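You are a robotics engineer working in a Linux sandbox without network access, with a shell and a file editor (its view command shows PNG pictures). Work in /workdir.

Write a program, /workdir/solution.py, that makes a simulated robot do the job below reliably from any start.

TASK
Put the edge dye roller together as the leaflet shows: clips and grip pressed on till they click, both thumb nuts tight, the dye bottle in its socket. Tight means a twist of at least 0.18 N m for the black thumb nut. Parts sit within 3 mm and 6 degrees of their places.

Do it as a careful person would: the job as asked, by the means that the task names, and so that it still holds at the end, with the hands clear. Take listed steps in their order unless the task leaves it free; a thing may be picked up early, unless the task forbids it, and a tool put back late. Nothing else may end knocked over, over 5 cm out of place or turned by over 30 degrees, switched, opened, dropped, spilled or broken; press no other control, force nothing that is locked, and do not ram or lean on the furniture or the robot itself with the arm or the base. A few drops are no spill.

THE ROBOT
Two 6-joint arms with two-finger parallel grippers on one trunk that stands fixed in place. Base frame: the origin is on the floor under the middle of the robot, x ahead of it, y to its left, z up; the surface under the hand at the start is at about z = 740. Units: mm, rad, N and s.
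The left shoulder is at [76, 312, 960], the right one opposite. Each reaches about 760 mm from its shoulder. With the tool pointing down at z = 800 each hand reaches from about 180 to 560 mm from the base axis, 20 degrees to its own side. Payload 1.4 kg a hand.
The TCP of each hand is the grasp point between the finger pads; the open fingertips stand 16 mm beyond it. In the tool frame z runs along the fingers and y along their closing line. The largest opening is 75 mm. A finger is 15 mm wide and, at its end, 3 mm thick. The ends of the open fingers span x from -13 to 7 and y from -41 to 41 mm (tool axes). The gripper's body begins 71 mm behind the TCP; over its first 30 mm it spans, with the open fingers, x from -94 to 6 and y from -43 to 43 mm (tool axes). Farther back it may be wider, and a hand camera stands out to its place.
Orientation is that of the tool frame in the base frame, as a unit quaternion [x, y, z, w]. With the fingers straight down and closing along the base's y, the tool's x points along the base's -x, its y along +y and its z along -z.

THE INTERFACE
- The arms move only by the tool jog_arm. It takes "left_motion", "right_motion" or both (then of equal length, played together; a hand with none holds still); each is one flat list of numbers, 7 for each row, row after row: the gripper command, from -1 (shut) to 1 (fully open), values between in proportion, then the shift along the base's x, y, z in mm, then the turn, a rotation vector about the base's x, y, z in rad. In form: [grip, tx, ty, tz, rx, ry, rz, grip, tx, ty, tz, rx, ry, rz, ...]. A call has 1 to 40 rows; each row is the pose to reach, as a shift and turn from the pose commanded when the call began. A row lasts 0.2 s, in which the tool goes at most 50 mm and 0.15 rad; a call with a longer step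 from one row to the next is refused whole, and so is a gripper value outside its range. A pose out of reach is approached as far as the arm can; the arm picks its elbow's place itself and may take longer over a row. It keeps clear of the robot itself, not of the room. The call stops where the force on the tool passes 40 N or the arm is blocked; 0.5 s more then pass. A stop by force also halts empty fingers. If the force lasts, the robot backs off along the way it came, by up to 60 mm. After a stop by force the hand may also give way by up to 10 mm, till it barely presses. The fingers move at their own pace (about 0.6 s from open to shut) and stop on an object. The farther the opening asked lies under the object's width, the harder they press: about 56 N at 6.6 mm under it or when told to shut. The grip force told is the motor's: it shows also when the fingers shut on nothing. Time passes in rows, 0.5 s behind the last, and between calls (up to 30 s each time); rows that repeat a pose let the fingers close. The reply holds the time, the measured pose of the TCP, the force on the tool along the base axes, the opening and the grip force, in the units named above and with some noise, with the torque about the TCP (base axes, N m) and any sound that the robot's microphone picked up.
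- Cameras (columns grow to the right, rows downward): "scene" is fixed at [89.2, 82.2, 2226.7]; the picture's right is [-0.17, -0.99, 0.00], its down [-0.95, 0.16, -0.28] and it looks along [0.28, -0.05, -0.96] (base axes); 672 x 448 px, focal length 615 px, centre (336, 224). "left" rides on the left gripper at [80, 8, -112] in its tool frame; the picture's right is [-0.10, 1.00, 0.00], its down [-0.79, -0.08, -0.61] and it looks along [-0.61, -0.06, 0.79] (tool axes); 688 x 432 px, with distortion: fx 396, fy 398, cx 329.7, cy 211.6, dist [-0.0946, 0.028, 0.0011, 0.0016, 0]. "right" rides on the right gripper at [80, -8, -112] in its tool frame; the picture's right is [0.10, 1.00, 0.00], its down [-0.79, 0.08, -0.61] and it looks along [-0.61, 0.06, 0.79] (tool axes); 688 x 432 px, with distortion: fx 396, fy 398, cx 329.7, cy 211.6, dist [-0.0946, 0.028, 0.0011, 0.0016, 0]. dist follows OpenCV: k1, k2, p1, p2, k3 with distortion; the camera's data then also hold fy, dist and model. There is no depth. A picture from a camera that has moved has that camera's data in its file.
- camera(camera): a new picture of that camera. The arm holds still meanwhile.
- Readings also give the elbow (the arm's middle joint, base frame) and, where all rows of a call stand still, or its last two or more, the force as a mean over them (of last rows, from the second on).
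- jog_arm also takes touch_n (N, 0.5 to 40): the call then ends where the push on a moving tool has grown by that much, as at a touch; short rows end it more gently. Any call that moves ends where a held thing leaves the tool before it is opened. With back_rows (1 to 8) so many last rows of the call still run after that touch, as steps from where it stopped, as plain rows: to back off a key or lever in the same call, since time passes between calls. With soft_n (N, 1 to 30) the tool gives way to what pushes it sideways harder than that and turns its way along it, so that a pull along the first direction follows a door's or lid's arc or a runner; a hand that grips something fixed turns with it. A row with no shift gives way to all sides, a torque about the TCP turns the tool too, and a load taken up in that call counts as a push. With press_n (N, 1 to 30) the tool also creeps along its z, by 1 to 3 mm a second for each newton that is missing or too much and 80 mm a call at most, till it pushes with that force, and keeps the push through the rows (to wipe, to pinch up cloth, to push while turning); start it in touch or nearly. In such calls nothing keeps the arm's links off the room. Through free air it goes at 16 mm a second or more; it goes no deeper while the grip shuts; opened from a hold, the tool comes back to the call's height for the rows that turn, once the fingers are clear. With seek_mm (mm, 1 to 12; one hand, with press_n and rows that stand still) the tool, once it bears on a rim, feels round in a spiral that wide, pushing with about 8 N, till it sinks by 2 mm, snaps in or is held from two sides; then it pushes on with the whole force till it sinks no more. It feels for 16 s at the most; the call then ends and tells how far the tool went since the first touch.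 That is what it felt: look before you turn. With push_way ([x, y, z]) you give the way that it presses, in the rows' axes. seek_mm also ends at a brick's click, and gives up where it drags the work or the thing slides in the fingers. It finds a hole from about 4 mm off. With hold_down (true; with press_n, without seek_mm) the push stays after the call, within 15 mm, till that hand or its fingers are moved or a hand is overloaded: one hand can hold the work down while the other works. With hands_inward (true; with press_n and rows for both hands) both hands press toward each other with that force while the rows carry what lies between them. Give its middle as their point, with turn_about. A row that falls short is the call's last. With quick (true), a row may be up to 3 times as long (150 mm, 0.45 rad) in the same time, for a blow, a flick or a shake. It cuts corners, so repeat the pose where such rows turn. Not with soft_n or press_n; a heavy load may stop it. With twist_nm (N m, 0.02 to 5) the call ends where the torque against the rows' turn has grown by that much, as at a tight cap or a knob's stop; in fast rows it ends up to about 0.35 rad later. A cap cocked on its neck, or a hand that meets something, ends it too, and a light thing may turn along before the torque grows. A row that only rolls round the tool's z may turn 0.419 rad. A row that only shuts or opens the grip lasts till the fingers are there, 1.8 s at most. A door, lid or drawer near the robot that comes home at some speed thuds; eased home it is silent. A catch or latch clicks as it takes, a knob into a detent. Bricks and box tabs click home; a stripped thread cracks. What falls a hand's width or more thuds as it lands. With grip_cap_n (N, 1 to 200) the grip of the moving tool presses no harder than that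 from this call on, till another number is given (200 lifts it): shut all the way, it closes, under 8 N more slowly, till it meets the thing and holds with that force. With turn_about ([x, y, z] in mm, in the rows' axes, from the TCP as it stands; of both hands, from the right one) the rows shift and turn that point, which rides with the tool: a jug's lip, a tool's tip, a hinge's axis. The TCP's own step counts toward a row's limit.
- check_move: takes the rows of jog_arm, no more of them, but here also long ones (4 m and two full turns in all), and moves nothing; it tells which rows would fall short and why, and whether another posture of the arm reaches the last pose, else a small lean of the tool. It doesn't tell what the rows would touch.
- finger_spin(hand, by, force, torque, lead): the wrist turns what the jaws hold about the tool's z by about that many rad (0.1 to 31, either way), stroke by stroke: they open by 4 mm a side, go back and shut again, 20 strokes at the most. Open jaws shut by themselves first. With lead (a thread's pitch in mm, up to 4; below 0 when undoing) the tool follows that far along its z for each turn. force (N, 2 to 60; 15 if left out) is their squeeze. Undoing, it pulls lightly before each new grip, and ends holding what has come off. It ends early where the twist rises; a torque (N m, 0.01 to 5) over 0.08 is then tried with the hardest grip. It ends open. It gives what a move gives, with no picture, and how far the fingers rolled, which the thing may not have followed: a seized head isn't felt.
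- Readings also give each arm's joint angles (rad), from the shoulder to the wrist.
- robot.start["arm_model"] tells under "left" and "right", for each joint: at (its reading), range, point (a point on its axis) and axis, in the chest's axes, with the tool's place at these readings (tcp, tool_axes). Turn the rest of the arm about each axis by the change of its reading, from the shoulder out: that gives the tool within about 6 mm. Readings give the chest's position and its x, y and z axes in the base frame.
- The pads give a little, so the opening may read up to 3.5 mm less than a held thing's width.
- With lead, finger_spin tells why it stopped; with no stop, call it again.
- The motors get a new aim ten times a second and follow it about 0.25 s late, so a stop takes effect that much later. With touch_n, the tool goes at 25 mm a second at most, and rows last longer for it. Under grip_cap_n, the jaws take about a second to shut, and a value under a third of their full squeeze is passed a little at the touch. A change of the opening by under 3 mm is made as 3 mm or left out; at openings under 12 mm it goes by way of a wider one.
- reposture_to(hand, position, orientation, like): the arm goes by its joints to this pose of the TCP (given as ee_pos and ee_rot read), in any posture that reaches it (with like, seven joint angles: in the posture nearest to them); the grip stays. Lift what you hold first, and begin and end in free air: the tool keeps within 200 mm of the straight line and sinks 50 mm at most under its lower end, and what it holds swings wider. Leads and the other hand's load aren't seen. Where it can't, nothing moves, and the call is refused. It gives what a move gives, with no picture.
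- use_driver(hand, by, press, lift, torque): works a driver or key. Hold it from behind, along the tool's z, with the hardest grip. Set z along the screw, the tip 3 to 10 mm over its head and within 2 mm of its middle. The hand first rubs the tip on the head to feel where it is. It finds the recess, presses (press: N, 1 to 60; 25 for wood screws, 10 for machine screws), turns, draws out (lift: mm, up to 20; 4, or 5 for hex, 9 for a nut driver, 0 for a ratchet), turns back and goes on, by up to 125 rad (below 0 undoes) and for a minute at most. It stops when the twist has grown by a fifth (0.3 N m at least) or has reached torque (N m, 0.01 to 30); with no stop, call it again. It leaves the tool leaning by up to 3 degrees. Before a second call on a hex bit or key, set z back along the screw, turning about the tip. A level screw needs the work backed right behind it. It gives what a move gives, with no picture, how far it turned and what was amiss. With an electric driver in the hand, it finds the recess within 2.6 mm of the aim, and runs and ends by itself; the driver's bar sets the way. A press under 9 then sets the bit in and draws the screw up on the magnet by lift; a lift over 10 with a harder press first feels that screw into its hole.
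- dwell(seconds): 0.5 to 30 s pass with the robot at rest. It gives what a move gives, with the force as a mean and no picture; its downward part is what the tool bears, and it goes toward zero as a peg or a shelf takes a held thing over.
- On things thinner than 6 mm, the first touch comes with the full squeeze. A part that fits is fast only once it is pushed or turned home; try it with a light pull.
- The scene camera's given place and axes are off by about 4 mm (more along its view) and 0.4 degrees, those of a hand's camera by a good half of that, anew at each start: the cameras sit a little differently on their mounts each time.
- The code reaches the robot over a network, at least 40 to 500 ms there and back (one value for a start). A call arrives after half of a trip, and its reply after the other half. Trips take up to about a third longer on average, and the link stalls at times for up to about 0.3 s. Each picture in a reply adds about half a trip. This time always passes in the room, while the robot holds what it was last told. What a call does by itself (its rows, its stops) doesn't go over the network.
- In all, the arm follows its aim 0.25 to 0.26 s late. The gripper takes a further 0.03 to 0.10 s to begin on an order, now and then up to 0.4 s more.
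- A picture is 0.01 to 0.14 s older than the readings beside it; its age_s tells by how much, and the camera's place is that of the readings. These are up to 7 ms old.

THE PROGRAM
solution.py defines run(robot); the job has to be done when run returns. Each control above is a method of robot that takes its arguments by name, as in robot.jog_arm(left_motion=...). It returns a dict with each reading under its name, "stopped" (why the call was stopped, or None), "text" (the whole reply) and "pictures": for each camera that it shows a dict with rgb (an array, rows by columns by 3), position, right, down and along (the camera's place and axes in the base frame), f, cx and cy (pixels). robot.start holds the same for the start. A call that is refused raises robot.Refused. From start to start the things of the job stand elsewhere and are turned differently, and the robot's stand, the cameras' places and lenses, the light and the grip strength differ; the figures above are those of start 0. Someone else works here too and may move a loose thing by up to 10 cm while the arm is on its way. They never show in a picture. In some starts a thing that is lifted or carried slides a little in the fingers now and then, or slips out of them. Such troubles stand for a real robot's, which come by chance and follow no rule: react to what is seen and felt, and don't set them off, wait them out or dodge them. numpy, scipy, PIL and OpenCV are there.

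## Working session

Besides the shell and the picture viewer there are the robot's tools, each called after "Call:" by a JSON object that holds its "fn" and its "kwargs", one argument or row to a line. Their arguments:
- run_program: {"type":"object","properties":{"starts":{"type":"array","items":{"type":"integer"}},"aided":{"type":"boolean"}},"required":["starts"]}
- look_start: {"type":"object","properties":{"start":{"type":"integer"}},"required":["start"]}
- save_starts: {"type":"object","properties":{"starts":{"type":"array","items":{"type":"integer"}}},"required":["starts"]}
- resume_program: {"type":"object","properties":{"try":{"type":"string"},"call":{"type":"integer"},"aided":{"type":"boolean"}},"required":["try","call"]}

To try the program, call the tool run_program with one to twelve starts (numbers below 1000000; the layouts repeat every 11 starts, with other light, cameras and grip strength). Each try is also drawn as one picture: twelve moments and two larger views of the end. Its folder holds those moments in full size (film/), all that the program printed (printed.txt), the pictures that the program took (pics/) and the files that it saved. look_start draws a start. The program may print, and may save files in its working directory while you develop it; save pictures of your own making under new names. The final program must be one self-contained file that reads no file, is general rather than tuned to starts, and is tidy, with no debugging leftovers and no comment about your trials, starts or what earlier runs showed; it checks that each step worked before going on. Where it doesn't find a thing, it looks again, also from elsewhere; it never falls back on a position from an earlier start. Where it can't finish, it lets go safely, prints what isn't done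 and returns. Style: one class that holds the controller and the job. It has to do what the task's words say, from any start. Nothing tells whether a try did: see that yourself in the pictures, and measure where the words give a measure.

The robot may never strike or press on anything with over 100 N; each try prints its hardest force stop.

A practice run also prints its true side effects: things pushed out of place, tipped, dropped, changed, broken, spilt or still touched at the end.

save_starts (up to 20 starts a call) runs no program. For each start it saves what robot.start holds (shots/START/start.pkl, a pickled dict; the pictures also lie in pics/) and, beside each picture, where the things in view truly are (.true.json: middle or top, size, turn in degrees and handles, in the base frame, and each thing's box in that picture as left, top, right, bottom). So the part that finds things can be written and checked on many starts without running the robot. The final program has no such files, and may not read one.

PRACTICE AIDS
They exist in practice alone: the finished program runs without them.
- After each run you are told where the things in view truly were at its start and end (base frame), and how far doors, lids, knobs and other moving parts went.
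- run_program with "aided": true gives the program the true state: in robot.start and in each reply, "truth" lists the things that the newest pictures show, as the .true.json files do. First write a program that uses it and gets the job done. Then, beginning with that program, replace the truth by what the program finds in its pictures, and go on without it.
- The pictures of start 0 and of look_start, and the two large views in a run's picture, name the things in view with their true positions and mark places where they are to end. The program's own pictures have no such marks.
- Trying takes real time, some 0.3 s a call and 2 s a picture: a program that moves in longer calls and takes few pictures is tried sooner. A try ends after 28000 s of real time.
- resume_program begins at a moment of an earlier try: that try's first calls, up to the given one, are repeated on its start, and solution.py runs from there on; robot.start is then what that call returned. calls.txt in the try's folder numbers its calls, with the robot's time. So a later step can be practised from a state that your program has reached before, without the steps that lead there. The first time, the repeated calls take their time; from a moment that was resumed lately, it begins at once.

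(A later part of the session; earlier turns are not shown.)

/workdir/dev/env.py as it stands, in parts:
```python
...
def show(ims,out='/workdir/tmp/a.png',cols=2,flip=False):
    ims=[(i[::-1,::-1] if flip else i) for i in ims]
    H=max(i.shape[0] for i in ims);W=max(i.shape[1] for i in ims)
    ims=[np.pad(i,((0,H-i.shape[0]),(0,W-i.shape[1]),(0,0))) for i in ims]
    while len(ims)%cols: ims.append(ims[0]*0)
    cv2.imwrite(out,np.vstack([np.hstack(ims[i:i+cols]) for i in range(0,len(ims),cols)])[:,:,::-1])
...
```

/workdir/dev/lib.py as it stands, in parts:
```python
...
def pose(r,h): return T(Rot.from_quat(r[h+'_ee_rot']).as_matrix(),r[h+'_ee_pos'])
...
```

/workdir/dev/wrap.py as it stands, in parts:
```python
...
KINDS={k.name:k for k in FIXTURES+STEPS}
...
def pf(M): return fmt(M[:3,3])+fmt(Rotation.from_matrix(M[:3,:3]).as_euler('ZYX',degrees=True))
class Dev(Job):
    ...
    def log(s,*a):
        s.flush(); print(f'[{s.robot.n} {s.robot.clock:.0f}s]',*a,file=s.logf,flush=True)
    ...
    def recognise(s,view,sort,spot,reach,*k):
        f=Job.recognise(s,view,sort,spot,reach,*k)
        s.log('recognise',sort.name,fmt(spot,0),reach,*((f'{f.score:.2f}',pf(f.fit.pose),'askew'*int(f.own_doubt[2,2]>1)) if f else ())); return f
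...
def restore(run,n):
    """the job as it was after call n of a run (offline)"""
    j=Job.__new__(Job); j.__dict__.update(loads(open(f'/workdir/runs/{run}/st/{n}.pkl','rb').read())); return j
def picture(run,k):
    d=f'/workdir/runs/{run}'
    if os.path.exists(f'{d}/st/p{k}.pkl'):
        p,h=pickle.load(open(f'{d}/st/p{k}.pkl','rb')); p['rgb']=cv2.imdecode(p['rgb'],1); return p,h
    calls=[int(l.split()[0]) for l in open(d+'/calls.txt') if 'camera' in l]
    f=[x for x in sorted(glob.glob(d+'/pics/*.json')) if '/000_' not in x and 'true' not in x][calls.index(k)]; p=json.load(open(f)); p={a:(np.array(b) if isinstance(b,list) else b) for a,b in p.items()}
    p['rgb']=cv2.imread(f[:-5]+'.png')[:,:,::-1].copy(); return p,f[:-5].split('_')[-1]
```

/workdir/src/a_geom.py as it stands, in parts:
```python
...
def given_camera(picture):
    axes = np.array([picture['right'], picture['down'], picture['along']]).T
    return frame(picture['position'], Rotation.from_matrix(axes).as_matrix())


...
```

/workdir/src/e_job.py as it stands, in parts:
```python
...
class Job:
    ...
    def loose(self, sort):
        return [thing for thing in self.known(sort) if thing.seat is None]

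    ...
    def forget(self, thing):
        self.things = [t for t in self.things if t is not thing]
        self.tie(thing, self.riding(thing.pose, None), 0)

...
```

```bash
cd /workdir; sed -n 790,1160p src/e_job.py
```

```text
        poses, pulls, costs = (np.array(each) for each in zip(*hooks))
        stations = [poses + np.pad(pulls[..., None] * s, ((0, 0), (0, 1), (3, 0))) for s in (0, 0.5, 1)]
        free = np.min([clearance(maps, each, points) for maps, each in zip((self.maps(), others, others), stations)], 0)
        room = np.min([self.room(arm, each) for each in stations], axis=0)
        costs = np.where((free > 1) & (room > 0.03), costs + 4 / np.maximum(free, 1) + 0.1 / np.abs(room), np.inf)
        return (poses[costs.argmin()], pulls[costs.argmin()]) if np.isfinite(costs.min()) else None

    def rake(self, thing):
        """Draws a part that no hand can take a little nearer, and leaves it to be found anew."""
        arm = min(self.arms, key=lambda each: norm(thing.pose[:3, 3] - each.shoulder))
        hook = self.best_hook(thing, arm)
        if hook is None:
            self.lose(thing, 'cannot be brought to its place')
        pose, pull = inv(thing.pose) @ hook[0], hook[1]
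        self.note('rake', thing, 0, arm.name, hook[0][:3, 2].round(2), hook[0][:3, 1].round(2), pull.round())
        arm.asked = WIDEST
        self.stand_off(arm, shifted(thing.pose @ pose, 25 * Z), 60)
        self.expect(arm, thing, SEEN)
        self.open_to(arm, 0)
        self.travel(arm, self.raised(arm, thing.pose @ pose))
        self.look(arm, thing)
        self.settle(arm, self.raised(arm, thing.pose @ pose))
        self.creep(arm, thing.pose @ pose)
        self.settle(arm, thing.pose @ pose, within=2)
        self.creep(arm, shifted(thing.pose @ pose, pull), pace=4)
        self.creep(arm, within_reach(arm.shoulder, shifted(thing.pose @ pose, 0.9 * pull + 40 * Z)), pace=5)
        self.hints[thing.sort.name] = [shifted(thing.pose, 0.9 * pull)]
        self.forget(thing)

    def back_off(self):
        """Frees the empty hands after a mishap, and lifts them clear."""
        for arm in self.arms:
            if not arm.load and not arm.parked:
                if arm.asked < arm.opening - 0.5:
                    self.open_to(arm, arm.opening + 2 * PICK_GAP)
                self.rise(arm, 35)

    # ------------------------------------------------------------ fitting
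    # The cameras bring a part to within a millimetre or two of its way in; the rest is done by touch.

    def entering(self, move, height, aside=ORIGIN, twist=0.0):
        """The tool pose that holds a part at some height before its seat."""
        sort = move.thing.sort
        return (self.seat_pose(sort, move.seat) @ frame(aside - height * sort.way, turn(sort.way, twist))
                @ move.end_spin @ inv(move.thing.pose))

    def check_aim(self, move, slide):
        self.check_hold(move.thing, self.base, *self.hosts(move.thing.sort, move.seat), slide=slide)

    def line_up(self, move):
        """Brings a held part just before its way in, keeping farther off while it is well to the side."""
        thing, arm, maps = move.thing, move.arm, self.maps()
        self.check_aim(move, slide=2)
        for attempt in range(5):
            home = shifted(self.entering(move, thing.sort.stop + thing.sort.drop), 2.5 * Z)
            if self.room(arm, home) < -0.02 or not clearance(maps, home[None], skin(arm.opening))[0]:
                raise RuntimeError(f'the {thing.sort.name} lies badly in the fingers')
            far = norm(self.before_seat(thing, move.seat)[1]) > 5
            self.settle(arm, self.entering(move, thing.sort.entry + (14 if far else 6)), within=1.1)
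            self.check_aim(move, slide=0.3)
            error = norm(np.r_[self.before_seat(thing, move.seat)[1], self.off_seat(thing, move.seat)[3:] * 40])
            if not far and error < max(1.5, attempt):
                self.note('lined up', thing, move.seat, attempt)
                return
        raise RuntimeError(f'the {thing.sort.name} cannot be lined up')

    def lower(self, move, aside):
        """Lets a part in by short steps till it bears on something; gives the height at which it does."""
        height = self.before_seat(move.thing, move.seat)[0]
        for _ in range(8):
            push = 0.4 * self.way_in(move.thing.sort) * (height < move.thing.sort.entry - 2)
            self.creep(move.arm, self.entering(move, height - 5, aside), pace=1.5, push=push)
            before, height = height, self.before_seat(move.thing, move.seat)[0]
            self.note('lower', move.thing, move.seat)
            if height > before - 1.5 or height < -5:
                break
        return height

    def peck(self, move, level, aim, twist, force):
        """Lifts a part off the rim that it rests on, shifts it and bears down again."""
        way, aside = self.way_in(move.thing.sort), self.before_seat(move.thing, move.seat)[1]
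        self.rock_through(move.arm, (self.entering(move, level + 1.5, aside), ORIGIN, 3),
                          (self.entering(move, level + 1.5, aim, twist), ORIGIN, 3),
                          (self.entering(move, level, aim, twist), 0.4 * way, 3),
                          (self.entering(move, level - 0.5, aim, twist), force * way, 4))
        self.note('peck', move.thing, move.seat, aim.round(1), float(force))

    def is_caught(self, move, level):
        """Whether a part, moved to and fro under a light push, is held from both sides."""
        sort, ends = move.thing.sort, []
        aside = self.before_seat(move.thing, move.seat)[1] * (0, 1, 1)
        for side in SIDES:
            self.rock_through(move.arm, (self.entering(move, level, aside + 6 * side * X), 0.8 * self.way_in(sort), 7))
            ends.append(self.before_seat(move.thing, move.seat)[1][0])
        self.rock_through(move.arm, (self.entering(move, level, aside + np.mean(ends) * X), 0.8 * self.way_in(sort), 4))
        self.note('wiggle', move.thing, move.seat, np.round(ends, 1), float(ends[1] - ends[0]))
        return ends[1] - ends[0] < 2 * sort.slack[0] + 4

    def feel_in(self, move, mistrust):
        """Lets a lined-up part in; where it lands on a rim, tries the likeliest places round about.

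        mistrust: how far off the camera may be about the part's distance, the more the smaller it is."""
        thing, sort = move.thing, move.thing.sort
        across = np.array([X, np.cross(sort.way, X)])
        takes = np.exp(-0.5 * np.square((PECKS[:, None] - PECKS) / sort.slack).sum(axis=2))
        ray = unit(carry(inv(self.base.pose), [self.pose_of(thing)[:3, 3], self.camera_of(move.arm)[:3, 3]]).T @ (1, -1))
        blind = across @ ray * mistrust / sort.radius
        odds = np.exp(-0.5 * (PECKS @ inv(1.5 ** 2 * np.eye(2) + np.outer(blind, blind)) * PECKS).sum(axis=1))
        level, drift, deep = np.inf, ORIGIN, sort.stop + sort.drop + 5
        for step in range(15):
            height, aside = self.before_seat(thing, move.seat)
            if height < level - 1.3 or height < deep - 0.5 < level:
                level = self.lower(move, aside * (step > 0))
                if level < deep and (sort not in (TROUGH, CLIP, NUT) or self.is_caught(move, level)):
                    here = self.entering(move, *self.before_seat(thing, move.seat))
                    self.rock_through(move.arm, (here, 3 * self.way_in(sort), 6), (here, 0.5 * self.way_in(sort), 4))
                    self.note('in', thing, move.seat, step)
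                    return True
                continue
            level = min(level, height)
            odds *= 1 - 0.9 * takes[norm(PECKS - across @ aside, axis=1).argmin()]
            aim = PECKS[(takes @ odds).argmax()] @ across
            self.peck(move, level, aim - drift, 0.5 * (step % 3 - 1), 3.5 if level < sort.entry - 5 else 2)
            drift = np.clip(drift + 0.4 * (self.before_seat(thing, move.seat)[1] - aim), -3, 3)
        return False

    def slide(self, arm, length):
        """Shifts what the fingers hold along the base's y, pushing harder while it lags."""
        way, force = self.base.pose[:3, 1], 0.0
        goal = shifted(self.tool(arm), way * length)
        for _ in range(9):
            self.rock_through(arm, (goal, way * force, 4), (goal, way * force, 2), (goal, ORIGIN, 3))
            left = (goal - self.tool(arm))[:3, 3] @ way
            self.note('slide', None, 0, float(length), float(force), float(left))
            if abs(left) < 0.7:
                break
            force = np.clip(force * (force * left > 0) + 0.3 * left + 0.2 * np.sign(left), -7, 7)

    def bring_midway(self, move):
        """Slides a part that is in its slot to the middle of its play along the base's y."""
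        for _ in range(3):
            self.check_aim(move, slide=1)
            off = self.before_seat(move.thing, move.seat)[1][1]
            if abs(off) < 1:
                break
            self.slide(move.arm, -off)

    def press(self, move):
        """Pushes a part on, harder each time; tells whether it was heard to snap."""
        thing, arm = move.thing, move.arm
        for force in thing.sort.press:
            here, push = self.tool(arm), force * self.way_in(thing.sort)
            self.rock_through(arm, (here, push, 9), (here, push, 3), (here, ORIGIN, 5))
            self.note('press', thing, move.seat, force)
            if any(sound in words for words in self.heard for sound in ('snap', 'click')):
                return True
        return False

    def insert(self, move):
        thing, sort = move.thing, move.thing.sort
        self.travel(move.arm, self.raised(move.arm, self.entering(move, sort.entry + 20)))
        for mistrust in (40, 110):
            self.line_up(move)
            self.heard = []
            if self.feel_in(move, mistrust):
                if sort in (WIPER, CLIP):
                    self.bring_midway(move)
                if not sort.press or self.press(move):
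                    return
            self.draw_out(thing)
        raise RuntimeError(f'the {sort.name} does not go in')

    def count_in(self, thing, seat):
        """Takes a part as fitted; it and those before it may have come to lie anywhere within their play."""
        thing.seat, self.setbacks = seat, 0
        for each in self.things:
            if each.seat is not None:
                sort, due = each.sort, self.base.pose @ each.sort.seats[each.seat]
                each.pose = nudged(each.pose, -misplacement(sort, each.pose, due) * (1, 1, sort is not NUT, 1, 1, 1))
                self.tie(each, self.riding(each.pose, self.base), sort.play)

    def sits(self, view, thing, seat):
        """Whether a picture shows a part in its seat as well as anywhere near it; if so, it counts as fitted."""
        sort = thing.sort
        free = self.measure(view, thing)
        height = np.clip(self.before_seat(thing, seat)[0], 0, sort.stop)
        pose = shifted(nudged(thing.pose, -self.off_seat(thing, seat)), -height * self.way_in(sort))
        rows = self.riding(pose, self.base) - self.riding(pose, view.arm)
        fit = align(view.picture, self.camera_of(view.arm), sort.form, pose, sort.play + rows @ self.spread @ rows.T,
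                    self.around(view.arm, thing), self.rng)
        self.note('released', thing, seat, f'{free:.2f}', f'{fit.agreement:.2f}' if fit else None, fit and misplacement(sort, fit.pose, pose)[:3].round(1))
        if not fit or fit.agreement < max(SEEN - 0.05, free - 0.05):
            return False
        off = np.abs(misplacement(sort, fit.pose, pose)[:3])
        if (off > (2.5, 1.9 if sort is WIPER else 2.8, 3.5 if sort is NUT else 1.5)).any():
            return False
        self.count_in(thing, seat)
        self.measure(view, thing)
        return True

    def centre(self, wiper):
        """Sees that the pressing has left the wiper midway between the cheeks, and slides it back if not."""
        wiper.finished = True
        for _ in range(3):
            self.loosen(wiper, np.diag(np.square(np.r_[2.5 * Y, ORIGIN])))
            for side in (0, 1):
                self.go_and_look(carry(wiper.pose, WIPER.middle), self.base, wiper, away=200, side=side)
            self.note('centre', wiper, 0, wiper.agreement, float(np.sqrt(np.diag(self.spread)[wiper.slot][1])))
            move = abs(self.before_seat(wiper, 0)[1][1]) > 1.8 and self.plan(wiper, 0)
            if not move or move.seat is None:
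                return
            self.grip(move)
            self.bring_midway(move)
            self.unload(wiper)
            self.let_go(move.arm, wiper)
            self.count_in(wiper, 0)

    # ------------------------------------------------------------ the nuts

    def best_stroke(self, nut):
        """The arm and grasp that allow a long and easy turn of a nut, with that turn's first angle and its length."""
        grasps = [g for g in grasps_of(NUT) if g.pinch is NUT.pinches[0]]
        costs = self.grasp_costs(NUT, grasps, [self.seat_pose(NUT, nut.seat)], self.maps(nut), RELEASE_GAP + 1, 8)[0]
        best = (np.inf,)
        for count in range(2, 14):
            worst = np.max([np.roll(costs, k, axis=2) for k in range(count + 1)], axis=0)
            best = min(best, (worst.min() - 6 * np.log(count), *np.unravel_index(worst.argmin(), worst.shape), count))
        if not np.isfinite(best[0]):
            raise RuntimeError('the nut cannot be turned')
        _, a, g, first, count = best
        return self.arms[a], grasps[g], first * 15, count * 15

    def tighten(self, nut):
        """Screws a nut down, stroke by stroke, till a firm twist stops two of them, the second at once."""
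        arm, grasp, first, sweep = self.best_stroke(nut)
        self.note('strokes', nut, nut.seat, arm.name, first, sweep, angle(grasp.pose[:3, 2], -Z))
        nut.pose = frame(nut.pose[:3, 3], self.base.pose[:3, :3] @ turn(Z, first))
        self.close_in(arm, nut, grasp.pose, grasp.pinch.width)
        turned, stops, lag = 0.0, 0, ORIGIN
        wide = grasp.pinch.width + 2 * RELEASE_GAP + 2
        for stroke in range(3600 // sweep):
            upright = frame(nut.pose[:3, 3], self.base.pose[:3, :3])
            angles = np.arange(0, 31, 2) if stops else np.r_[0, sweep * eased(rad(sweep) * 300, 42)]
            path = [upright @ frame(R=turn(Z, first - a)) @ grasp.pose for a in angles]
            self.open_to(arm, 0, [self.command_for(arm, pose, -Z) for pose in path[1:]], twist_nm=FIRM_TWIST)
            stops = stops + 1 if 'torque' in self.halt else 0
            if abs(arm.opening - grasp.pinch.width) > 4:
                raise RuntimeError('the fingers have come off the nut')
            done = int(np.argmin([distance(self.tool(arm), pose) for pose in path]))
            turned += angles[done]
            self.note('stroke', nut, nut.seat, stroke, stops, float(turned), arm.torque, arm.force, gap(self.tool(arm), path[done])[:3].round(1))
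            if stops == 2:
                break
            nut.pose = shifted(nut.pose, -Z * np.clip(self.before_seat(nut, nut.seat)[0], 0, angles[done] / 360))
            self.open_to(arm, wide, [self.command_for(arm, shifted(pose, -lag)) for pose in path[done::-1]])
            lag = np.clip(lag + 0.6 * gap(self.tool(arm), path[0])[:3], -5, 5)
            if stroke % 4 == 0:
                self.loosen(nut, doubt(0, 0.7, 0, 0))
                self.look(arm, self.base, nut)
        else:
            self.lose(nut, 'does not get tight')
        self.open_to(arm, wide)
        self.let_go(arm, nut)
        self.loosen(nut, doubt(0.3, 1.5, 0.5, 0))
        self.look(arm, self.base, nut)
        self.note('tight', nut, nut.seat, float(turned), nut.agreement)
        if turned < 4 * 360 and self.before_seat(nut, nut.seat)[0] > 4:
            raise RuntimeError('the nut binds above its seat')
        nut.finished = True

    # ------------------------------------------------------------ the order of the work

    def make_room(self, thing, seat):
        """Puts aside a loose part that keeps the hands from another one, or else draws that one nearer."""
        ends = (thing.pose, self.seat_pose(thing.sort, seat))
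        others = [(min(norm((other.pose - end)[:3, 3]) for end in ends), other)
                  for sort in LOOSE for other in self.loose(sort) if other is not thing]
        for away, other in sorted(others, key=lambda pair: pair[0]):
            if away < 250 and self.plan(thing, seat, without=other):
                return self.put_aside(other)
        self.rake(thing)

    def install(self, sort):
        """Brings a part of a sort to a free seat, or to the table where it has to be taken another way."""
        taken = {thing.seat for thing in self.known(sort)}
        pairs = [(thing, seat) for thing in self.loose(sort) for seat in range(len(sort.seats)) if seat not in taken]
        for thing, seat in pairs:
            if not sort.press and self.is_at(thing, seat, sort.stop + 4):
                view = self.go_and_look(carry(thing.pose, sort.middle), self.base, away=210, side=1, but=thing)
                if self.sits(view, thing, seat):
                    return
        moves = [move for move in (self.plan(*pair) for pair in pairs) if move]
        if not moves:
            return self.make_room(*pairs[0])
        move = min(moves, key=lambda m: m.cost)
        thing = move.thing
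        self.pick(move)
        if move.seat is None:
            return self.set_down(thing, move.goal)
        self.insert(move)
        self.unload(thing)
        if sort.press:
            self.count_in(thing, move.seat)
        self.let_go(move.arm, thing)
        if not sort.press and not self.sits(self.look(move.arm, self.base, but=thing), thing, move.seat):
            raise RuntimeError(f'the {sort.name} does not seem to sit')

    def lies_on_base(self, thing):
        corners = carry(inv(self.base.pose) @ thing.pose, thing.sort.form.corners)
        return thing.seat is None and (np.abs(corners[:, :2]) < (82, 102)).all(axis=1).any()

    def next_chore(self):
        """What the state of the work calls for first, as words, a method and its subject; None when all is done."""
        for arm in self.arms:
            if arm.load:
                return f'put the {arm.load.sort.name} down', self.put_aside, arm.load
        for sort in FIXTURES + LOOSE + STEPS:
            if len(self.known(sort)) < max(1, len(sort.seats)):
                return f'find the {sort.name}', self.find, sort
        for nut in self.known(NUT):
            if nut.seat is not None and not nut.finished:
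                return 'tighten the nut', self.tighten, nut
        to_fit = [sort for sort in STEPS if self.loose(sort)]
        if to_fit[:1] == [PLATE] and not self.known(WIPER)[0].finished:
            return 'centre the wiper', self.centre, self.known(WIPER)[0]
        for sort in to_fit[1:]:
            for thing in filter(self.lies_on_base, self.known(sort)):
                return f'take the {sort.name} off the base', self.put_aside, thing
        return (f'fit the {to_fit[0].name}', self.install, to_fit[0]) if to_fit else None

    def work(self):
        """Does chore after chore, and takes each up anew after a mishap, till all is done or one won't succeed."""
        effort = Counter()
        while (chore := self.next_chore()) and effort[chore[0]] < PATIENCE:
            words, method, subject = chore
            self.note(words, None, 0)
            effort[words] += 1
            try:
                method(subject)
            except (RuntimeError, self.robot.Refused) as mishap:
                print(f'While trying to {words}: {mishap}.')
                self.note('MISHAP', None, 0, mishap)
                effort[words] += 5 if method == self.find else 1
                self.setbacks += 1
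                self.back_off()
        if chore:
            left = [sort.name for sort in STEPS
                    if sum(t.seat is not None and (t.finished or sort is not NUT) for t in self.known(sort)) < len(sort.seats)]
            print(f'Could not {chore[0]}. Not done: {", ".join(left)}.')
        self.stand_clear()

    def stand_clear(self):
        for arm in sorted(self.arms, key=lambda each: each.load is None):
            try:
                if arm.load:
                    self.touch_down(arm.load)
                self.park(arm)
            except (RuntimeError, self.robot.Refused) as mishap:
                print(f'While clearing the hands: {mishap}.')


def run(robot):
    Job(robot).work()
```

```bash
cd /workdir; cat dev/wrap.py; ls runs | grep ^018; grep -h recognise runs/018_start121/log.txt | head -30
```

```text
"""dev wrapper: logging, snapshots, resume"""
exec(open('/workdir/dev/env.py').read())
import io,copy,traceback
KINDS={k.name:k for k in FIXTURES+STEPS}
class P(pickle.Pickler):
    def persistent_id(s,o):
        if isinstance(o,Record) and hasattr(o,'spins') and KINDS.get(o.name) is o: return o.name
class U(pickle.Unpickler):
    def persistent_load(s,n): return KINDS[n]
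def dumps(o):
    b=io.BytesIO(); P(b).dump(o); return b.getvalue()
def loads(b): return U(io.BytesIO(b)).load()
class Spy:
    def __init__(s,r,n=0): s.r=r; s.n=n; s.start=r.start; s.Refused=r.Refused; s.clock=r.start.get('clock',0); s.truth=r.start.get('truth'); s.job=None
    def __getattr__(s,name):
        def f(**k):
            if s.job is not None: s.job.snapshot()
            s.n+=1; r=getattr(s.r,name)(**k); s.clock=r.get('clock',s.clock); s.truth=r.get('truth',s.truth)
            if name=='camera' and s.job is not None:
                p=r['pictures'][k['camera']]; pickle.dump((dict(p,rgb=cv2.imencode('.png',p['rgb'],[cv2.IMWRITE_PNG_COMPRESSION,1])[1]),k['camera']),open(f'st/p{s.n}.pkl','wb'))
            if name!='camera':
                x=[l for l in r['text'].split('\n') if l and not l.startswith(('left_','right_','chest','clock','left joints','right joints','stops so far'))]
                if x: s.job.log('   !!',' / '.join(x)[:330])
                pickle.dump((s.n,name,k,{a:b for a,b in r.items() if a not in('pictures','truth')}),s.job.mvf); s.job.mvf.flush()
            return r
        return f
SKIP=('robot','logf','mvf','overview','reply','t0')
def fmt(v,d=1): return '('+' '.join(f'{x:.{d}f}' for x in np.ravel(v))+')'
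def tw(t): return fmt(t[:3])+fmt(np.degrees(t[3:]))
def pf(M): return fmt(M[:3,3])+fmt(Rotation.from_matrix(M[:3,:3]).as_euler('ZYX',degrees=True))
class Dev(Job):
    def __init__(s,robot,state=None,n=0):
        s.logf=open('log.txt','w'); s.mvf=open('mv.pkl','wb'); os.makedirs('st',exist_ok=True); s.t0=time.process_time(); s.line=[]
        spy=Spy(robot,n)
        if state is None: Job.__init__(s,spy)
        else:
            s.__dict__.update(loads(open(state,'rb').read())); s.robot=spy; s.overview=None; s.line=[]
        spy.job=s
    def log(s,*a):
        s.flush(); print(f'[{s.robot.n} {s.robot.clock:.0f}s]',*a,file=s.logf,flush=True)
    def flush(s):
        if s.line: l=s.line; s.line=[]; print('      ',' '.join(l),file=s.logf,flush=True)
    def snapshot(s):
        open(f'st/{s.robot.n}.pkl','wb').write(dumps({k:v for k,v in s.__dict__.items() if k not in SKIP}))
    def snap(s,arm):
        v=Job.snap(s,arm); s.flush(); s.line=[f'pic{s.robot.n} {arm.name[0]}']; return v
    def measure(s,view,thing,*k):
        def rel(): return inv(s.tool(view.arm))@s.pose_of(thing)
        a=rel(); r=Job.measure(s,view,thing,*k); d=in_axes(s.tool(view.arm))@gap(rel(),a)
        s.line.append(f'{thing.sort.name[:7]}:{r:.2f}{fmt(d[:3])}{np.degrees(norm(d[3:])):.1f}' ); return r
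    def search_wider(s,view,thing,d):
        a=inv(s.tool(view.arm))@s.pose_of(thing); Job.search_wider(s,view,thing,d); d=in_axes(s.tool(view.arm))@gap(inv(s.tool(view.arm))@s.pose_of(thing),a)
        s.line.append(f'WIDE:{thing.agreement:.2f}{fmt(d[:3])}{np.degrees(norm(d[3:])):.1f}')
    def recognise(s,view,sort,spot,reach,*k):
        f=Job.recognise(s,view,sort,spot,reach,*k)
        s.log('recognise',sort.name,fmt(spot,0),reach,*((f'{f.score:.2f}',pf(f.fit.pose),'askew'*int(f.own_doubt[2,2]>1)) if f else ())); return f
    def find(s,sort):
        Job.find(s,sort); t=s.known(sort)[-1]; s.log('FOUND',sort.name,pf(t.pose))
    def note(s,what,thing,seat,*x):
        x=[round(v,2) if isinstance(v,float) else v for v in x]
        if thing is None: return s.log(('== ' if not x else '')+what,*x)
        a=thing.arm; s.log(what,thing.sort.name,seat,tw(s.off_seat(thing,seat)),*x,*(('F',fmt(a.force),'lag',fmt(s.tool(a)[:3,3]-s.planned(a)[:3,3])) if a else ()))
    def pick(s,move):
        thing=move.thing; T=thing.pose@move.spin@move.grasp.pose@move.skew; G=move.goal@move.grasp.pose
        s.log('PICK',thing.sort.name,pf(thing.pose),move.arm.name,'seat',move.seat,f'cost {move.cost:.1f} w {move.grasp.pinch.width} skew {fmt(np.degrees(rotvec(move.skew)),0)} z',fmt(T[:3,2],2),'x',fmt(T[:3,0],2),'-> z',fmt(G[:3,2],2),'x',fmt(G[:3,0],2)); Job.pick(s,move)
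        s.log('held',f'open {move.arm.opening}','vs plan',tw(gap(thing.pose@move.grasp.pose,np.eye(4))))
    def lose(s,thing,why):
        s.log('LOST',thing.sort.name,why); Job.lose(s,thing,why)
    def go(s,fn,limit=2400):
        lib.watchdog(limit)
        try: fn()
        except BaseException: s.log(traceback.format_exc()); print(traceback.format_exc()[-700:])
        s.snapshot(); s.log('END cpu',round(time.process_time()-s.t0))
        for a in s.arms: s.log(a.name,'flaws',fmt(np.degrees(a.flaws[:6])))
def restore(run,n):
    """the job as it was after call n of a run (offline)"""
    j=Job.__new__(Job); j.__dict__.update(loads(open(f'/workdir/runs/{run}/st/{n}.pkl','rb').read())); return j
def picture(run,k):
    d=f'/workdir/runs/{run}'
    if os.path.exists(f'{d}/st/p{k}.pkl'):
        p,h=pickle.load(open(f'{d}/st/p{k}.pkl','rb')); p['rgb']=cv2.imdecode(p['rgb'],1); return p,h
    calls=[int(l.split()[0]) for l in open(d+'/calls.txt') if 'camera' in l]
    f=[x for x in sorted(glob.glob(d+'/pics/*.json')) if '/000_' not in x and 'true' not in x][calls.index(k)]; p=json.load(open(f)); p={a:(np.array(b) if isinstance(b,list) else b) for a,b in p.items()}
    p['rgb']=cv2.imread(f[:-5]+'.png')[:,:,::-1].copy(); return p,f[:-5].split('_')[-1]
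018_start121
018_start122
018_start123
018_start124
018_start125
018_start126
018_start127
018_start128
018_start129
018_start130
018_start131
[5 14s] recognise base (538 -42 784) 45 0.69 (538.8 -34.9 747.6)(2.8 -2.9 1.0) 
[8 24s] recognise parts board (505 270 750) 45 0.62 (504.7 266.2 738.4)(-8.1 -0.2 -0.1) 
[11 34s] recognise roller rest (551 -360 762) 45 0.62 (550.4 -369.5 741.0)(0.6 0.0 -0.3) 
[14 44s] recognise bottle (475 366 788) 45 0.52 (470.9 358.4 749.1)(0.3 -0.0 0.1) 
[18 52s] recognise trough (555 451 754) 45 0.51 (554.4 443.9 738.5)(97.0 0.3 0.1) 
[20 56s] recognise trough (554 444 753) 35 0.61 (551.3 440.5 743.6)(93.3 5.2 3.1) askew
[23 70s] recognise nut (685 -111 752) 45 0.70 (683.2 -119.0 740.5)(-0.8 -0.3 -0.0) 
[27 83s] recognise nut (356 -226 752) 45 0.74 (352.0 -233.4 740.4)(-0.4 0.0 0.2) 
[32 101s] recognise clip (652 187 748) 45 0.67 (653.8 175.8 739.6)(72.7 0.0 -0.2) 
[36 113s] recognise clip (429 43 748) 45 0.55 (428.0 35.6 753.7)(62.5 0.0 179.8) 
[224 518s] recognise clip (367 -46 746) 50 0.61 (367.3 -46.0 738.9)(149.3 0.0 1.1) 
[292 676s] recognise clip (366 -339 749) 50 0.58 (364.0 -343.5 747.1)(150.1 -0.1 90.1) 
[321 737s] recognise clip (367 0 746) 50 0.61 (367.2 -1.5 739.8)(29.8 0.0 0.1) 
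```

```bash
cd /workdir; cat > tmp/t37.py <<'E'
exec(open('/workdir/dev/wrap.py').read())
import re,warnings; warnings.simplefilter('ignore')
for run in sys.argv[1:]:
  for m in re.finditer(r'\[(\d+) \d+s\] recognise ([a-z ]+) \((\S+) (\S+) (\S+)\) (\d+) ?(.*)',open(f'/workdir/runs/{run}/log.txt').read()):
    k=int(m.group(1)); sort=KINDS[m.group(2)]
    p,h=picture(run,k); j=restore(run,k-1); arm=j.arms[h=='right']
    arm.read=given_camera(p)@inv(arm.given)
    if m.group(6)=='35': j.forget(j.loose(sort)[-1])
    view=Record(arm=arm,picture=dict(p,levels=p['rgb']*np.median(arm.gains,axis=0).astype('f'))); t0=time.time()
    f=j.recognise(view,sort,np.array(m.group(3,4,5),float),int(m.group(6)),j.hints.get(sort.name,()) if m.group(6)!='35' else ())
    old=re.findall(r'-?\d+\.\d+',m.group(7)); 
    d=norm(f.fit.pose[:3,3]-np.array(old[1:4],float)) if f and old else -1
    print(run[-3:],k,sort.name,m.group(6),'was',old[0] if old else None,'askew'*('askew' in m.group(7)),'now',*((f'{f.score:.2f}',f'{f.fit.agreement:.2f}','askew'*int(f.own_doubt[2,2]>1),f'd {d:.1f}',pf(f.fit.pose) if d>3 else '') if f else ()),f'{time.time()-t0:.0f}s',flush=True)
E
(timeout 560 python3 tmp/t37.py 018_start12{1,2,3,4,5} > tmp/o1.txt 2>&1 &) ; timeout 560 python3 tmp/t37.py 018_start12{6,7,8} 018_start13{0,1} > tmp/o2.txt 2>&1; sleep 15; cat tmp/o1.txt tmp/o2.txt | cut -c1-120
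```

```text
121 5 base 45 was 0.69  now 0.69 0.69  d 0.0  0s
121 8 parts board 45 was 0.62  now 0.62 0.62  d 9.8 (499.1 271.4 732.3)(-6.1 2.3 0.5) 0s
121 11 roller rest 45 was 0.62  now 0.62 0.62  d 3.5 (547.7 -369.9 738.8)(1.7 0.4 -0.7) 0s
121 14 bottle 45 was 0.52  now 0.55 0.55  d 2.4  1s
121 18 trough 45 was 0.51  now 0.48 0.54  d 1.0  0s
121 20 trough 35 was 0.61 askew now 0.61 0.61 askew d 1.3  0s
121 23 nut 45 was 0.70  now 0.70 0.70  d 1.9  0s
121 27 nut 45 was 0.74  now 0.73 0.73  d 3.1 (350.6 -234.7 742.9)(-0.4 -0.0 0.2) 0s
121 32 clip 45 was 0.67  now 0.68 0.68  d 2.2  1s
121 36 clip 45 was 0.55  now 0.55 0.55  d 2.0  1s
121 224 clip 50 was 0.61  now 0.61 0.61  d 0.7  1s
121 292 clip 50 was 0.58  now 0.59 0.59  d 0.8  1s
121 321 clip 50 was 0.61  now 0.61 0.61  d 1.2  1s
122 5 base 45 was 0.75  now 0.75 0.75  d 0.1  0s
122 8 parts board 45 was 0.74  now 0.74 0.74  d 2.0  0s
122 11 roller rest 45 was 0.64  now 0.64 0.64  d 0.1  0s
122 13 bottle 45 was 0.57  now 0.56 0.56  d 1.8  1s
122 18 trough 45 was 0.68  now 0.76 0.76  d 8.1 (262.8 140.2 730.1)(121.4 0.8 1.1) 0s
122 23 nut 45 was 0.75  now 0.75 0.75  d 1.2  0s
122 27 nut 45 was 0.76  now 0.76 0.76  d 0.0  0s
122 31 clip 45 was 0.55  now 0.55 0.55  d 0.8  1s
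122 36 clip 45 was 0.71  now 0.71 0.71  d 1.4  1s
122 124 cheek 50 was 0.59  now 0.58 0.58  d 1.6  1s
122 208 wiper 50 was 0.77  now 0.77 0.77  d 0.9  1s
123 5 base 45 was 0.62  now 0.62 0.62  d 0.1  0s
123 7 parts board 45 was 0.61  now 0.61 0.61  d 5.7 (507.9 312.7 736.1)(19.2 0.2 0.7) 0s
123 10 roller rest 45 was 0.67  now 0.67 0.67  d 6.9 (544.8 -344.6 735.3)(-18.9 0.7 -2.3) 0s
123 13 bottle 45 was 0.55  now 0.55 0.55  d 2.6  1s
123 17 trough 45 was 0.75 askew now 0.63 0.75 askew d 0.9  1s
123 21 nut 45 was 0.66  now 0.66 0.66  d 1.0  0s
123 25 nut 45 was 0.65  now 0.66 0.66  d 1.5  0s
123 30 clip 45 was 0.67  now 0.67 0.67  d 13.2 (671.0 -23.4 747.2)(123.4 -0.2 -0.5) 1s
123 34 clip 45 was 0.58  now 0.59 0.59  d 1.9  1s
123 60 clip 50 was 0.70  now 0.70 0.70  d 1.2  1s
123 296 clip 50 was 0.71  now 0.71 0.71  d 0.9  1s
123 428 grip 50 was 0.63  now 0.64 0.64  d 1.0  0s
124 5 base 45 was 0.71  now 0.70 0.70  d 0.1  0s
124 8 parts board 45 was 0.70  now 0.70 0.70  d 5.5 (556.6 241.8 736.7)(-1.7 0.7 0.9) 0s
124 11 roller rest 45 was 0.64  now 0.64 0.64  d 4.0 (449.8 -329.8 736.6)(-9.4 0.3 -0.5) 0s
124 14 bottle 45 was 0.56  now 0.56 0.56  d 4.6 (738.3 276.4 742.1)(0.2 -0.5 -0.2) 0s
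124 18 trough 45 was 0.60  now 0.61 0.61  d 4.8 (500.0 472.7 736.6)(52.4 0.5 -0.7) 0s
124 20 trough 35 was 0.56  now 0.59 0.59  d 2.8  0s
124 23 nut 45 was 0.72  now 0.74 0.74  d 3.5 (702.2 -229.3 742.0)(-0.4 -0.1 0.2) 0s
124 27 nut 45 was 0.72  now 0.72 0.72  d 0.0  0s
124 32 clip 45 was 0.71  now 0.70 0.70  d 0.8  1s
124 36 clip 45 was 0.61  now 0.62 0.62  d 1.0  1s
124 272 clip 50 was 0.63  now 0.64 0.64  d 0.4  1s
125 5 base 45 was 0.72  now 0.72 0.72  d 0.0  0s
125 8 parts board 45 was 0.67  now 0.66 0.66  d 5.3 (492.0 239.7 734.4)(-2.9 1.4 -0.0) 0s
125 11 roller rest 45 was 0.65  now 0.65 0.65  d 3.2 (418.1 -362.7 737.7)(-6.7 0.3 -0.5) 0s
125 14 bottle 45 was 0.54  now 0.54 0.54  d 1.6  0s
125 18 trough 45 was 0.57  now 0.57 0.57  d 2.0  0s
125 22 nut 45 was 0.72  now 0.72 0.72  d 3.0 (377.2 -61.6 741.8)(-0.2 0.1 -0.2) 0s
125 27 nut 45 was 0.73  now 0.73 0.73  d 0.8  0s
125 32 clip 45 was 0.72  now 0.72 0.72  d 0.5  1s
125 36 clip 45 was 0.59  now 0.60 0.60  d 1.3  1s
125 64 trough 50 was 0.63  now 0.63 0.63  d 0.0  0s
125 277 clip 50 was 0.61  now 0.61 0.61  d 0.5  1s
125 302 clip 50 was 0.69  now 0.70 0.70  d 1.2  1s
126 5 base 45 was 0.68  now 0.68 0.68  d 0.1  0s
126 8 parts board 45 was 0.72  now 0.72 0.72  d 6.2 (538.9 264.5 743.9)(-0.1 -2.2 -0.7) 0s
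126 11 roller rest 45 was 0.62  now 0.62 0.62  d 4.6 (515.3 -395.7 737.6)(-20.7 0.1 -0.7) 0s
126 14 bottle 45 was 0.57  now 0.57 0.57  d 0.1  0s
126 18 trough 45 was 0.58  now 0.53 0.68  d 1.0  0s
126 22 nut 45 was 0.75  now 0.75 0.75  d 2.2  0s
126 26 nut 45 was 0.73  now 0.73 0.73  d 2.0  0s
126 30 clip 45 was 0.65  now 0.65 0.65  d 3.2 (669.4 -48.9 737.7)(63.0 -0.2 0.1) 1s
126 34 clip 45 was 0.70  now 0.70 0.70  d 0.5  1s
126 256 clip 50 was 0.58  now 0.57 0.57  d 1.0  1s
127 5 base 45 was 0.76  now 0.76 0.76  d 0.0  0s
127 7 parts board 45 was 0.71  now 0.71 0.71  d 6.3 (429.9 333.1 733.4)(8.2 0.5 0.1) 0s
127 10 roller rest 45 was 0.65  now 0.65 0.65  d 0.0  0s
127 13 bottle 45 was 0.57  now 0.57 0.57  d 4.4 (452.9 176.3 768.4)(13.3 -0.1 90.7) 1s
127 17 trough 45 was 0.71  now 0.72 0.72  d 3.3 (649.8 237.6 736.8)(4.7 0.6 -0.2) 0s
127 19 trough 35 was 0.53  now 0.57 0.57  d 3.2 (653.3 238.1 737.3)(4.8 0.1 1.7) 0s
127 22 nut 45 was 0.75  now 0.75 0.75  d 4.9 (652.1 -57.2 742.1)(-0.8 -0.4 0.1) 0s
127 27 nut 45 was 0.75  now 0.75 0.75  d 2.6  1s
127 31 clip 45 was 0.67  now 0.67 0.67  d 1.0  1s
127 35 clip 45 was 0.70  now 0.70 0.70  d 0.6  1s
127 59 bottle 50 was 0.56  now 0.56 0.56  d 1.0  1s
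127 379 nut 50 was 0.40  now 0.70 0.70  d 21.9 (582.4 -84.1 740.5)(1.5 -0.2 -0.0) 1s
127 381 nut 35 was 0.74  now 0.75 0.75  d 1.1  0s
127 489 nut 50 was 0.72  now 0.73 0.73  d 2.1  0s
127 496 nut 50 was 0.72  now 0.71 0.71  d 2.5  0s
127 503 nut 50 was 0.70  now 0.71 0.71  d 1.9  0s
127 510 nut 50 was 0.70  now 0.70 0.70  d 1.9  0s
127 517 nut 50 was 0.70  now 0.71 0.71  d 1.4  0s
127 524 nut 50 was 0.71  now 0.71 0.71  d 1.2  0s
128 5 base 45 was 0.73  now 0.73 0.73  d 0.0  0s
128 7 parts board 45 was 0.71  now 0.71 0.71  d 2.1  0s
128 10 roller rest 45 was 0.65  now 0.65 0.65  d 3.8 (483.9 -255.3 737.6)(3.8 0.5 0.6) 0s
128 13 bottle 45 was 0.59  now 0.59 0.59  d 0.0  0s
128 17 trough 45 was 0.75  now 0.71 0.78 askew d 1.2  1s
128 22 nut 45 was 0.73  now 0.74 0.74  d 1.4  0s
128 26 nut 45 was 0.70  now 0.70 0.70  d 0.1  0s
128 31 clip 45 was 0.48  now 0.49 0.49  d 2.0  1s
128 33 clip 35 was 0.34  now 0.40 0.40  d 3.7 (631.4 166.3 742.5)(-41.1 27.9 0.1) 0s
128 35 clip 45 was 0.57  now 0.57 0.57  d 0.6  1s
128 37 clip 35 was 0.42  now 0.42 0.42  d 1.2  1s
128 39 clip 45 was 0.48  now 0.47 0.47  d 1.7  1s
128 41 clip 35 was 0.34  now 0.35 0.35  d 0.4  0s
128 44 clip 45 was 0.15  now 0.31 0.31 askew d 9.0 (473.4 -325.2 770.9)(-7.5 81.1 -5.6) 1s
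128 46 clip 45 was 0.10  now 0.11 0.15  d 21.7 (426.8 -200.9 762.0)(140.1 89.7 -67.0) 1s
128 48 clip 45 was 0.19  now 0.13 0.19  d 0.6  1s
128 50 clip 45 was 0.23  now 0.23 0.23  d 0.6  1s
128 52 clip 45 was 0.14  now 0.15 0.17  d 15.3 (406.5 -130.1 762.4)(137.5 89.9 123.2) 1s
128 54 clip 130 was 0.10  now 0.09 0.17  d 23.4 (236.4 -660.4 746.1)(100.8 -0.1 89.9) 2s
128 56 clip 130 was 0.13  now 0.07 0.08  d 27.3 (436.1 -666.1 746.6)(118.8 -0.0 89.9) 2s
128 58 clip 130 was None  now 0.18 0.26  d -1.0  2s
128 60 clip 130 was 0.33 askew now 0.34 0.34 askew d 2.1  2s
128 62 clip 130 was 0.20  now 0.36 0.36 askew d 69.1 (485.3 -348.5 761.3)(161.6 25.7 -10.4) 2s
128 64 clip 130 was 0.11  now 0.06 0.11  d 31.4 (634.6 -446.2 747.0)(148.6 0.0 90.0) 2s
128 66 clip 130 was 0.24  now 0.16 0.16  d 25.5 (417.9 -194.2 749.9)(2.0 28.3 -0.1) 2s
128 68 clip 130 was 0.29 askew now 0.19 0.19  d 205.3 (488.4 -326.1 751.1)(-149.9 27.9 0.1) 2s
128 70 clip 130 was 0.21  now 0.21 0.21  d 1.3  2s
128 72 clip 130 was 0.14  now 0.13 0.14  d 18.4 (397.0 -126.5 749.3)(-14.3 28.0 0.0) 2s
128 74 clip 130 was 0.22  now 0.17 0.21  d 21.0 (510.2 -110.3 763.0)(3.8 -0.1 180.0) 2s
128 76 clip 130 was 0.13  now 2s
128 79 clip 130 was 0.25  now 0.17 0.25  d 0.9  2s
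128 81 clip 130 was 0.48  now 0.39 0.47  d 1.4  2s
128 501 nut 50 was 0.73  now 0.73 0.73  d 1.2  1s
130 5 base 45 was 0.71  now 0.71 0.71  d 0.0  0s
130 7 parts board 45 was 0.69  now 0.69 0.69  d 1.1  0s
130 10 roller rest 45 was 0.57  now 0.57 0.57  d 9.5 (481.0 -252.4 732.1)(2.6 2.2 -1.7) 0s
130 13 bottle 45 was 0.53  now 0.53 0.53  d 3.0 (555.6 549.0 738.4)(0.6 -0.1 0.4) 0s
130 17 trough 45 was 0.68  now 0.68 0.68  d 2.3  0s
130 19 trough 35 was 0.53  now 0.61 0.61  d 0.7  0s
130 21 nut 45 was 0.71  now 0.70 0.70  d 4.2 (691.3 -81.5 742.9)(-0.8 -0.2 -0.3) 0s
130 26 nut 45 was 0.70  now 0.71 0.71  d 7.2 (350.6 -7.3 741.1)(-0.3 -0.2 0.1) 0s
130 31 clip 45 was 0.60  now 0.60 0.60  d 1.7  1s
130 33 clip 35 was 0.72  now 0.70 0.70  d 5.0 (664.2 242.6 736.7)(131.3 -0.3 0.2) 0s
130 35 clip 45 was 0.62  now 0.63 0.63  d 1.1  1s
130 293 clip 50 was 0.67  now 0.68 0.68  d 1.7  1s
130 408 clip 50 was 0.68  now 0.70 0.70  d 1.6  1s
130 475 clip 50 was 0.66  now 0.67 0.67  d 0.5  1s
130 697 nut 50 was 0.69  now 0.69 0.69  d 0.8  1s
131 5 base 45 was 0.77  now 0.77 0.77  d 0.1  0s
131 7 parts board 45 was 0.72  now 0.72 0.72  d 0.0  0s
131 10 roller rest 45 was 0.66  now 0.66 0.66  d 11.7 (548.4 -104.6 746.9)(-21.7 -2.2 1.4) 0s
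131 13 bottle 45 was 0.59  now 0.60 0.60  d 2.6  1s
131 17 trough 45 was 0.50  now 0.66 0.66  d 8.7 (674.6 354.5 734.7)(-9.2 0.7 -1.7) 0s
131 21 nut 45 was 0.73  now 0.75 0.75  d 1.4  0s
131 26 nut 45 was 0.69  now 0.53 0.70  d 4.5 (662.2 -51.0 746.3)(-0.1 -0.1 -0.1) 1s
131 31 clip 45 was 0.53  now 0.53 0.53  d 0.8  1s
131 35 clip 45 was 0.51  now 0.51 0.51  d 0.4  1s
131 373 fence 50 was 0.74  now 0.74 0.74  d 2.6  1s
```

```bash
cd /workdir; grep -n -E 'recognise clip|FOUND clip|MISHAP' runs/018_start128/log.txt | head -40 | cut -c1-150; grep -E 'pic(31|32|33|35|36|37|39|41|81|83) ' runs/018_start128/log.txt | cut -c1-200; cat dev/ov.py
```

```text
42:[31 86s] recognise clip (634 166 747) 45 0.48 (630.2 168.8 739.8)(138.1 -0.0 0.1) 
45:[33 89s] recognise clip (630 169 747) 35 0.34 (630.3 168.6 739.9)(137.5 0.0 0.0) 
47:[35 94s] recognise clip (505 172 748) 45 0.57 (502.8 173.4 740.0)(166.1 0.0 -0.0) 
50:[37 96s] recognise clip (503 173 747) 35 0.42 (503.2 173.3 739.8)(165.1 -0.0 -0.1) 
52:[37 96s] FOUND clip (503.2 173.4 739.9)(165.1 -0.0 -0.1)
55:[39 102s] recognise clip (634 166 747) 45 0.48 (630.5 168.4 739.9)(138.5 -0.0 0.1) 
58:[41 105s] recognise clip (630 168 747) 35 0.34 (630.4 168.4 740.0)(137.5 0.0 0.0) 
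60:[44 116s] recognise clip (525 -357 748) 45 0.15 (471.3 -324.2 762.2)(-144.1 89.9 124.0) 
62:[46 121s] recognise clip (424 -203 754) 45 0.10 (409.2 -205.9 750.2)(18.1 28.0 0.0) 
64:[48 123s] recognise clip (513 -112 748) 45 0.19 (497.5 -136.3 750.0)(69.9 28.0 -0.1) 
66:[50 128s] recognise clip (557 -362 748) 45 0.23 (506.5 -326.6 762.2)(-77.2 89.9 11.7) 
68:[52 134s] recognise clip (439 -135 747) 45 0.14 (421.5 -133.2 762.1)(-86.0 89.8 115.5) 
70:[54 140s] recognise clip (310 -600 740) 130 0.10 (236.4 -637.0 746.6)(114.8 -0.0 90.0) 
72:[56 145s] recognise clip (510 -600 740) 130 0.13 (449.1 -642.0 746.7)(108.0 0.0 89.9) 
74:[58 151s] recognise clip (710 -600 740) 130
76:[60 158s] recognise clip (310 -400 740) 130 0.33 (396.7 -311.3 749.8)(-54.3 25.4 -2.3) askew
78:[62 166s] recognise clip (510 -400 740) 130 0.20 (417.2 -346.0 750.0)(90.7 27.9 -0.1) 
80:[64 174s] recognise clip (710 -400 740) 130 0.11 (607.5 -460.5 740.0)(36.6 0.1 -0.0) 
82:[66 182s] recognise clip (310 -200 740) 130 0.24 (428.0 -217.0 754.9)(-179.4 -0.0 90.0) 
84:[68 187s] recognise clip (510 -200 740) 130 0.29 (505.1 -121.7 760.0)(94.6 -3.0 -168.0) askew
86:[70 193s] recognise clip (710 -200 740) 130 0.21 (581.8 -278.6 761.9)(9.4 89.5 -159.2) 
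88:[72 200s] recognise clip (310 0 740) 130 0.14 (414.7 -131.5 748.4)(-2.5 0.0 0.0) 
90:[74 206s] recognise clip (510 0 740) 130 0.22 (498.7 -119.9 748.3)(94.1 0.0 -0.1) 
92:[76 212s] recognise clip (710 0 740) 130 0.13 (908.0 -49.8 740.2)(3.5 -0.0 -0.1) 
94:[79 228s] recognise clip (310 200 740) 130 0.25 (373.3 162.1 746.8)(124.2 -0.0 90.0) 
96:[81 234s] recognise clip (510 200 740) 130 0.48 (630.3 169.0 740.0)(138.5 0.0 0.0) 
99:[83 241s] FOUND clip (630.4 168.8 739.9)(138.4 -0.0 -0.0)
       pic31 l base:0.70(-0.6 -1.6 -0.8)0.1 parts b:0.64(-0.6 -0.4 -0.6)0.2 wiper:0.49(0.4 -0.4 -0.3)0.2
       pic33 l base:0.68(0.1 -1.3 1.1)0.1 roller :0.43(0.0 0.2 -0.5)0.1 clip:0.34(0.0 0.0 0.0)0.0
       pic35 l parts b:0.57(-0.1 -0.8 -0.1)0.2 base:0.75(0.6 -0.1 0.6)0.2 cheek:0.74(-0.2 0.3 -0.0)0.2
       pic37 l parts b:0.63(1.4 -0.7 -0.3)0.2 base:0.77(-0.5 -0.1 0.4)0.1 roller :0.59(-0.2 0.1 -0.0)0.0 clip:0.39(0.0 0.0 0.0)0.0
       pic39 l base:0.68(0.8 1.4 -0.5)0.2 parts b:0.60(-0.1 -0.2 -0.9)0.2 wiper:0.50(0.0 0.2 0.0)0.1
       pic41 l base:0.70(0.2 0.0 0.3)0.1 roller :0.48(0.3 -0.2 -0.2)0.1 clip:0.48(0.3 -0.0 -0.1)0.3 clip:0.34(0.0 0.0 0.0)0.0
       pic81 l parts b:0.66(0.1 1.0 -0.3)0.2 base:0.78(-0.0 0.0 0.3)0.1 wiper:0.61(-0.0 -0.2 -0.1)0.1
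       pic83 l base:0.75(-1.6 -1.7 -0.6)0.2 parts b:0.54(0.4 -0.1 -0.3)0.1 wiper:0.51(-0.0 -0.0 -0.3)0.1 clip:0.51(0.3 -0.2 -0.2)0.1
"""ov.py run pic [pic..] : overlay of the belief after each picture (next picture at or after that call); env Z=zoom on thing name, RAW=1 raw, RAW=2 both"""
exec(open('/workdir/dev/wrap.py').read())
ims=[]; run=None; sc=float(os.environ.get('S',1)); Zm=os.environ.get('Z'); RAW=int(os.environ.get('RAW',0))
for a in sys.argv[1:]:
    if not a.isdigit(): run=a; continue
    k=int(a); k=next(i for i in range(k,k+30) if os.path.exists(f'/workdir/runs/{run}/st/p{i}.pkl'))
    p,h=picture(run,k); j=restore(run,k); arm=j.arms[h=='right']; cam=j.camera_of(arm); sc_=j.around(arm)
    for raw in ((0,),(1,),(1,0))[RAW]:
        im=draw(p,cam,sc_[5:],sc_,sc) if not raw else cv2.resize(p['rgb'],None,fx=sc,fy=sc,interpolation=cv2.INTER_CUBIC)
        if Zm:
            pt=j.tool(arm)[:3,3]+j.tool(arm)[:3,2]*14 if Zm=='tcp' else min((carry(j.pose_of(t),t.sort.middle) for t in j.known(KINDS[Zm])),key=lambda c:norm(c-j.tool(arm)[:3,3]))
            u,v=(project(p,cam,pt)[0]*sc).astype(int); W=int(os.environ.get('W',220)); im=np.pad(im,((W,W),(W,W),(0,0)))[max(v,0)+W//4:max(v,0)+2*W-W//4,max(u,0):max(u,0)+2*W]
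        im=im[::-1,::-1].copy(); cv2.putText(im,f'{run} {k}',(4,16),0,.5,(255,255,0),1); ims.append(im)
show(ims,cols=int(os.environ.get('C',2)))
```

```bash
cd /workdir; S=3 Z=clip W=200 RAW=1 C=4 timeout 100 python3 dev/ov.py 018_start128 31 33 35 37 81 83 && python3 - <<'E'
exec(open('/workdir/dev/wrap.py').read())
ims=[]
for k in (31,33,81):
    p,h=picture('018_start128',k); ims.append(p['rgb'][::-1,::-1].copy())
show(ims,cols=2)
E
```

```text
Traceback (most recent call last):
  File "/workdir/dev/ov.py", line 11, in <module>
    pt=j.tool(arm)[:3,3]+j.tool(arm)[:3,2]*14 if Zm=='tcp' else min((carry(j.pose_of(t),t.sort.middle) for t in j.known(KINDS[Zm])),key=lambda c:norm(c-j.tool(arm)[:3,3]))
                                                                ~~~^^^^^^^^^^^^^^^^^^^^^^^^^^^^^^^^^^^^^^^^^^^^^^^^^^^^^^^^^^^^^^^^^^^^^^^^^^^^^^^^^^^^^^^^^^^^^^^^^^^^^^^^
ValueError: min() iterable argument is empty
```

```bash
cd /workdir; timeout 100 python3 - <<'E'
exec(open('/workdir/dev/wrap.py').read())
ims=[]
for k in (31,33,37,81):
    p,h=picture('018_start128',k); ims.append(p['rgb'][::-1,::-1].copy())
show(ims,cols=2)
E
```

```text
(no output)
```

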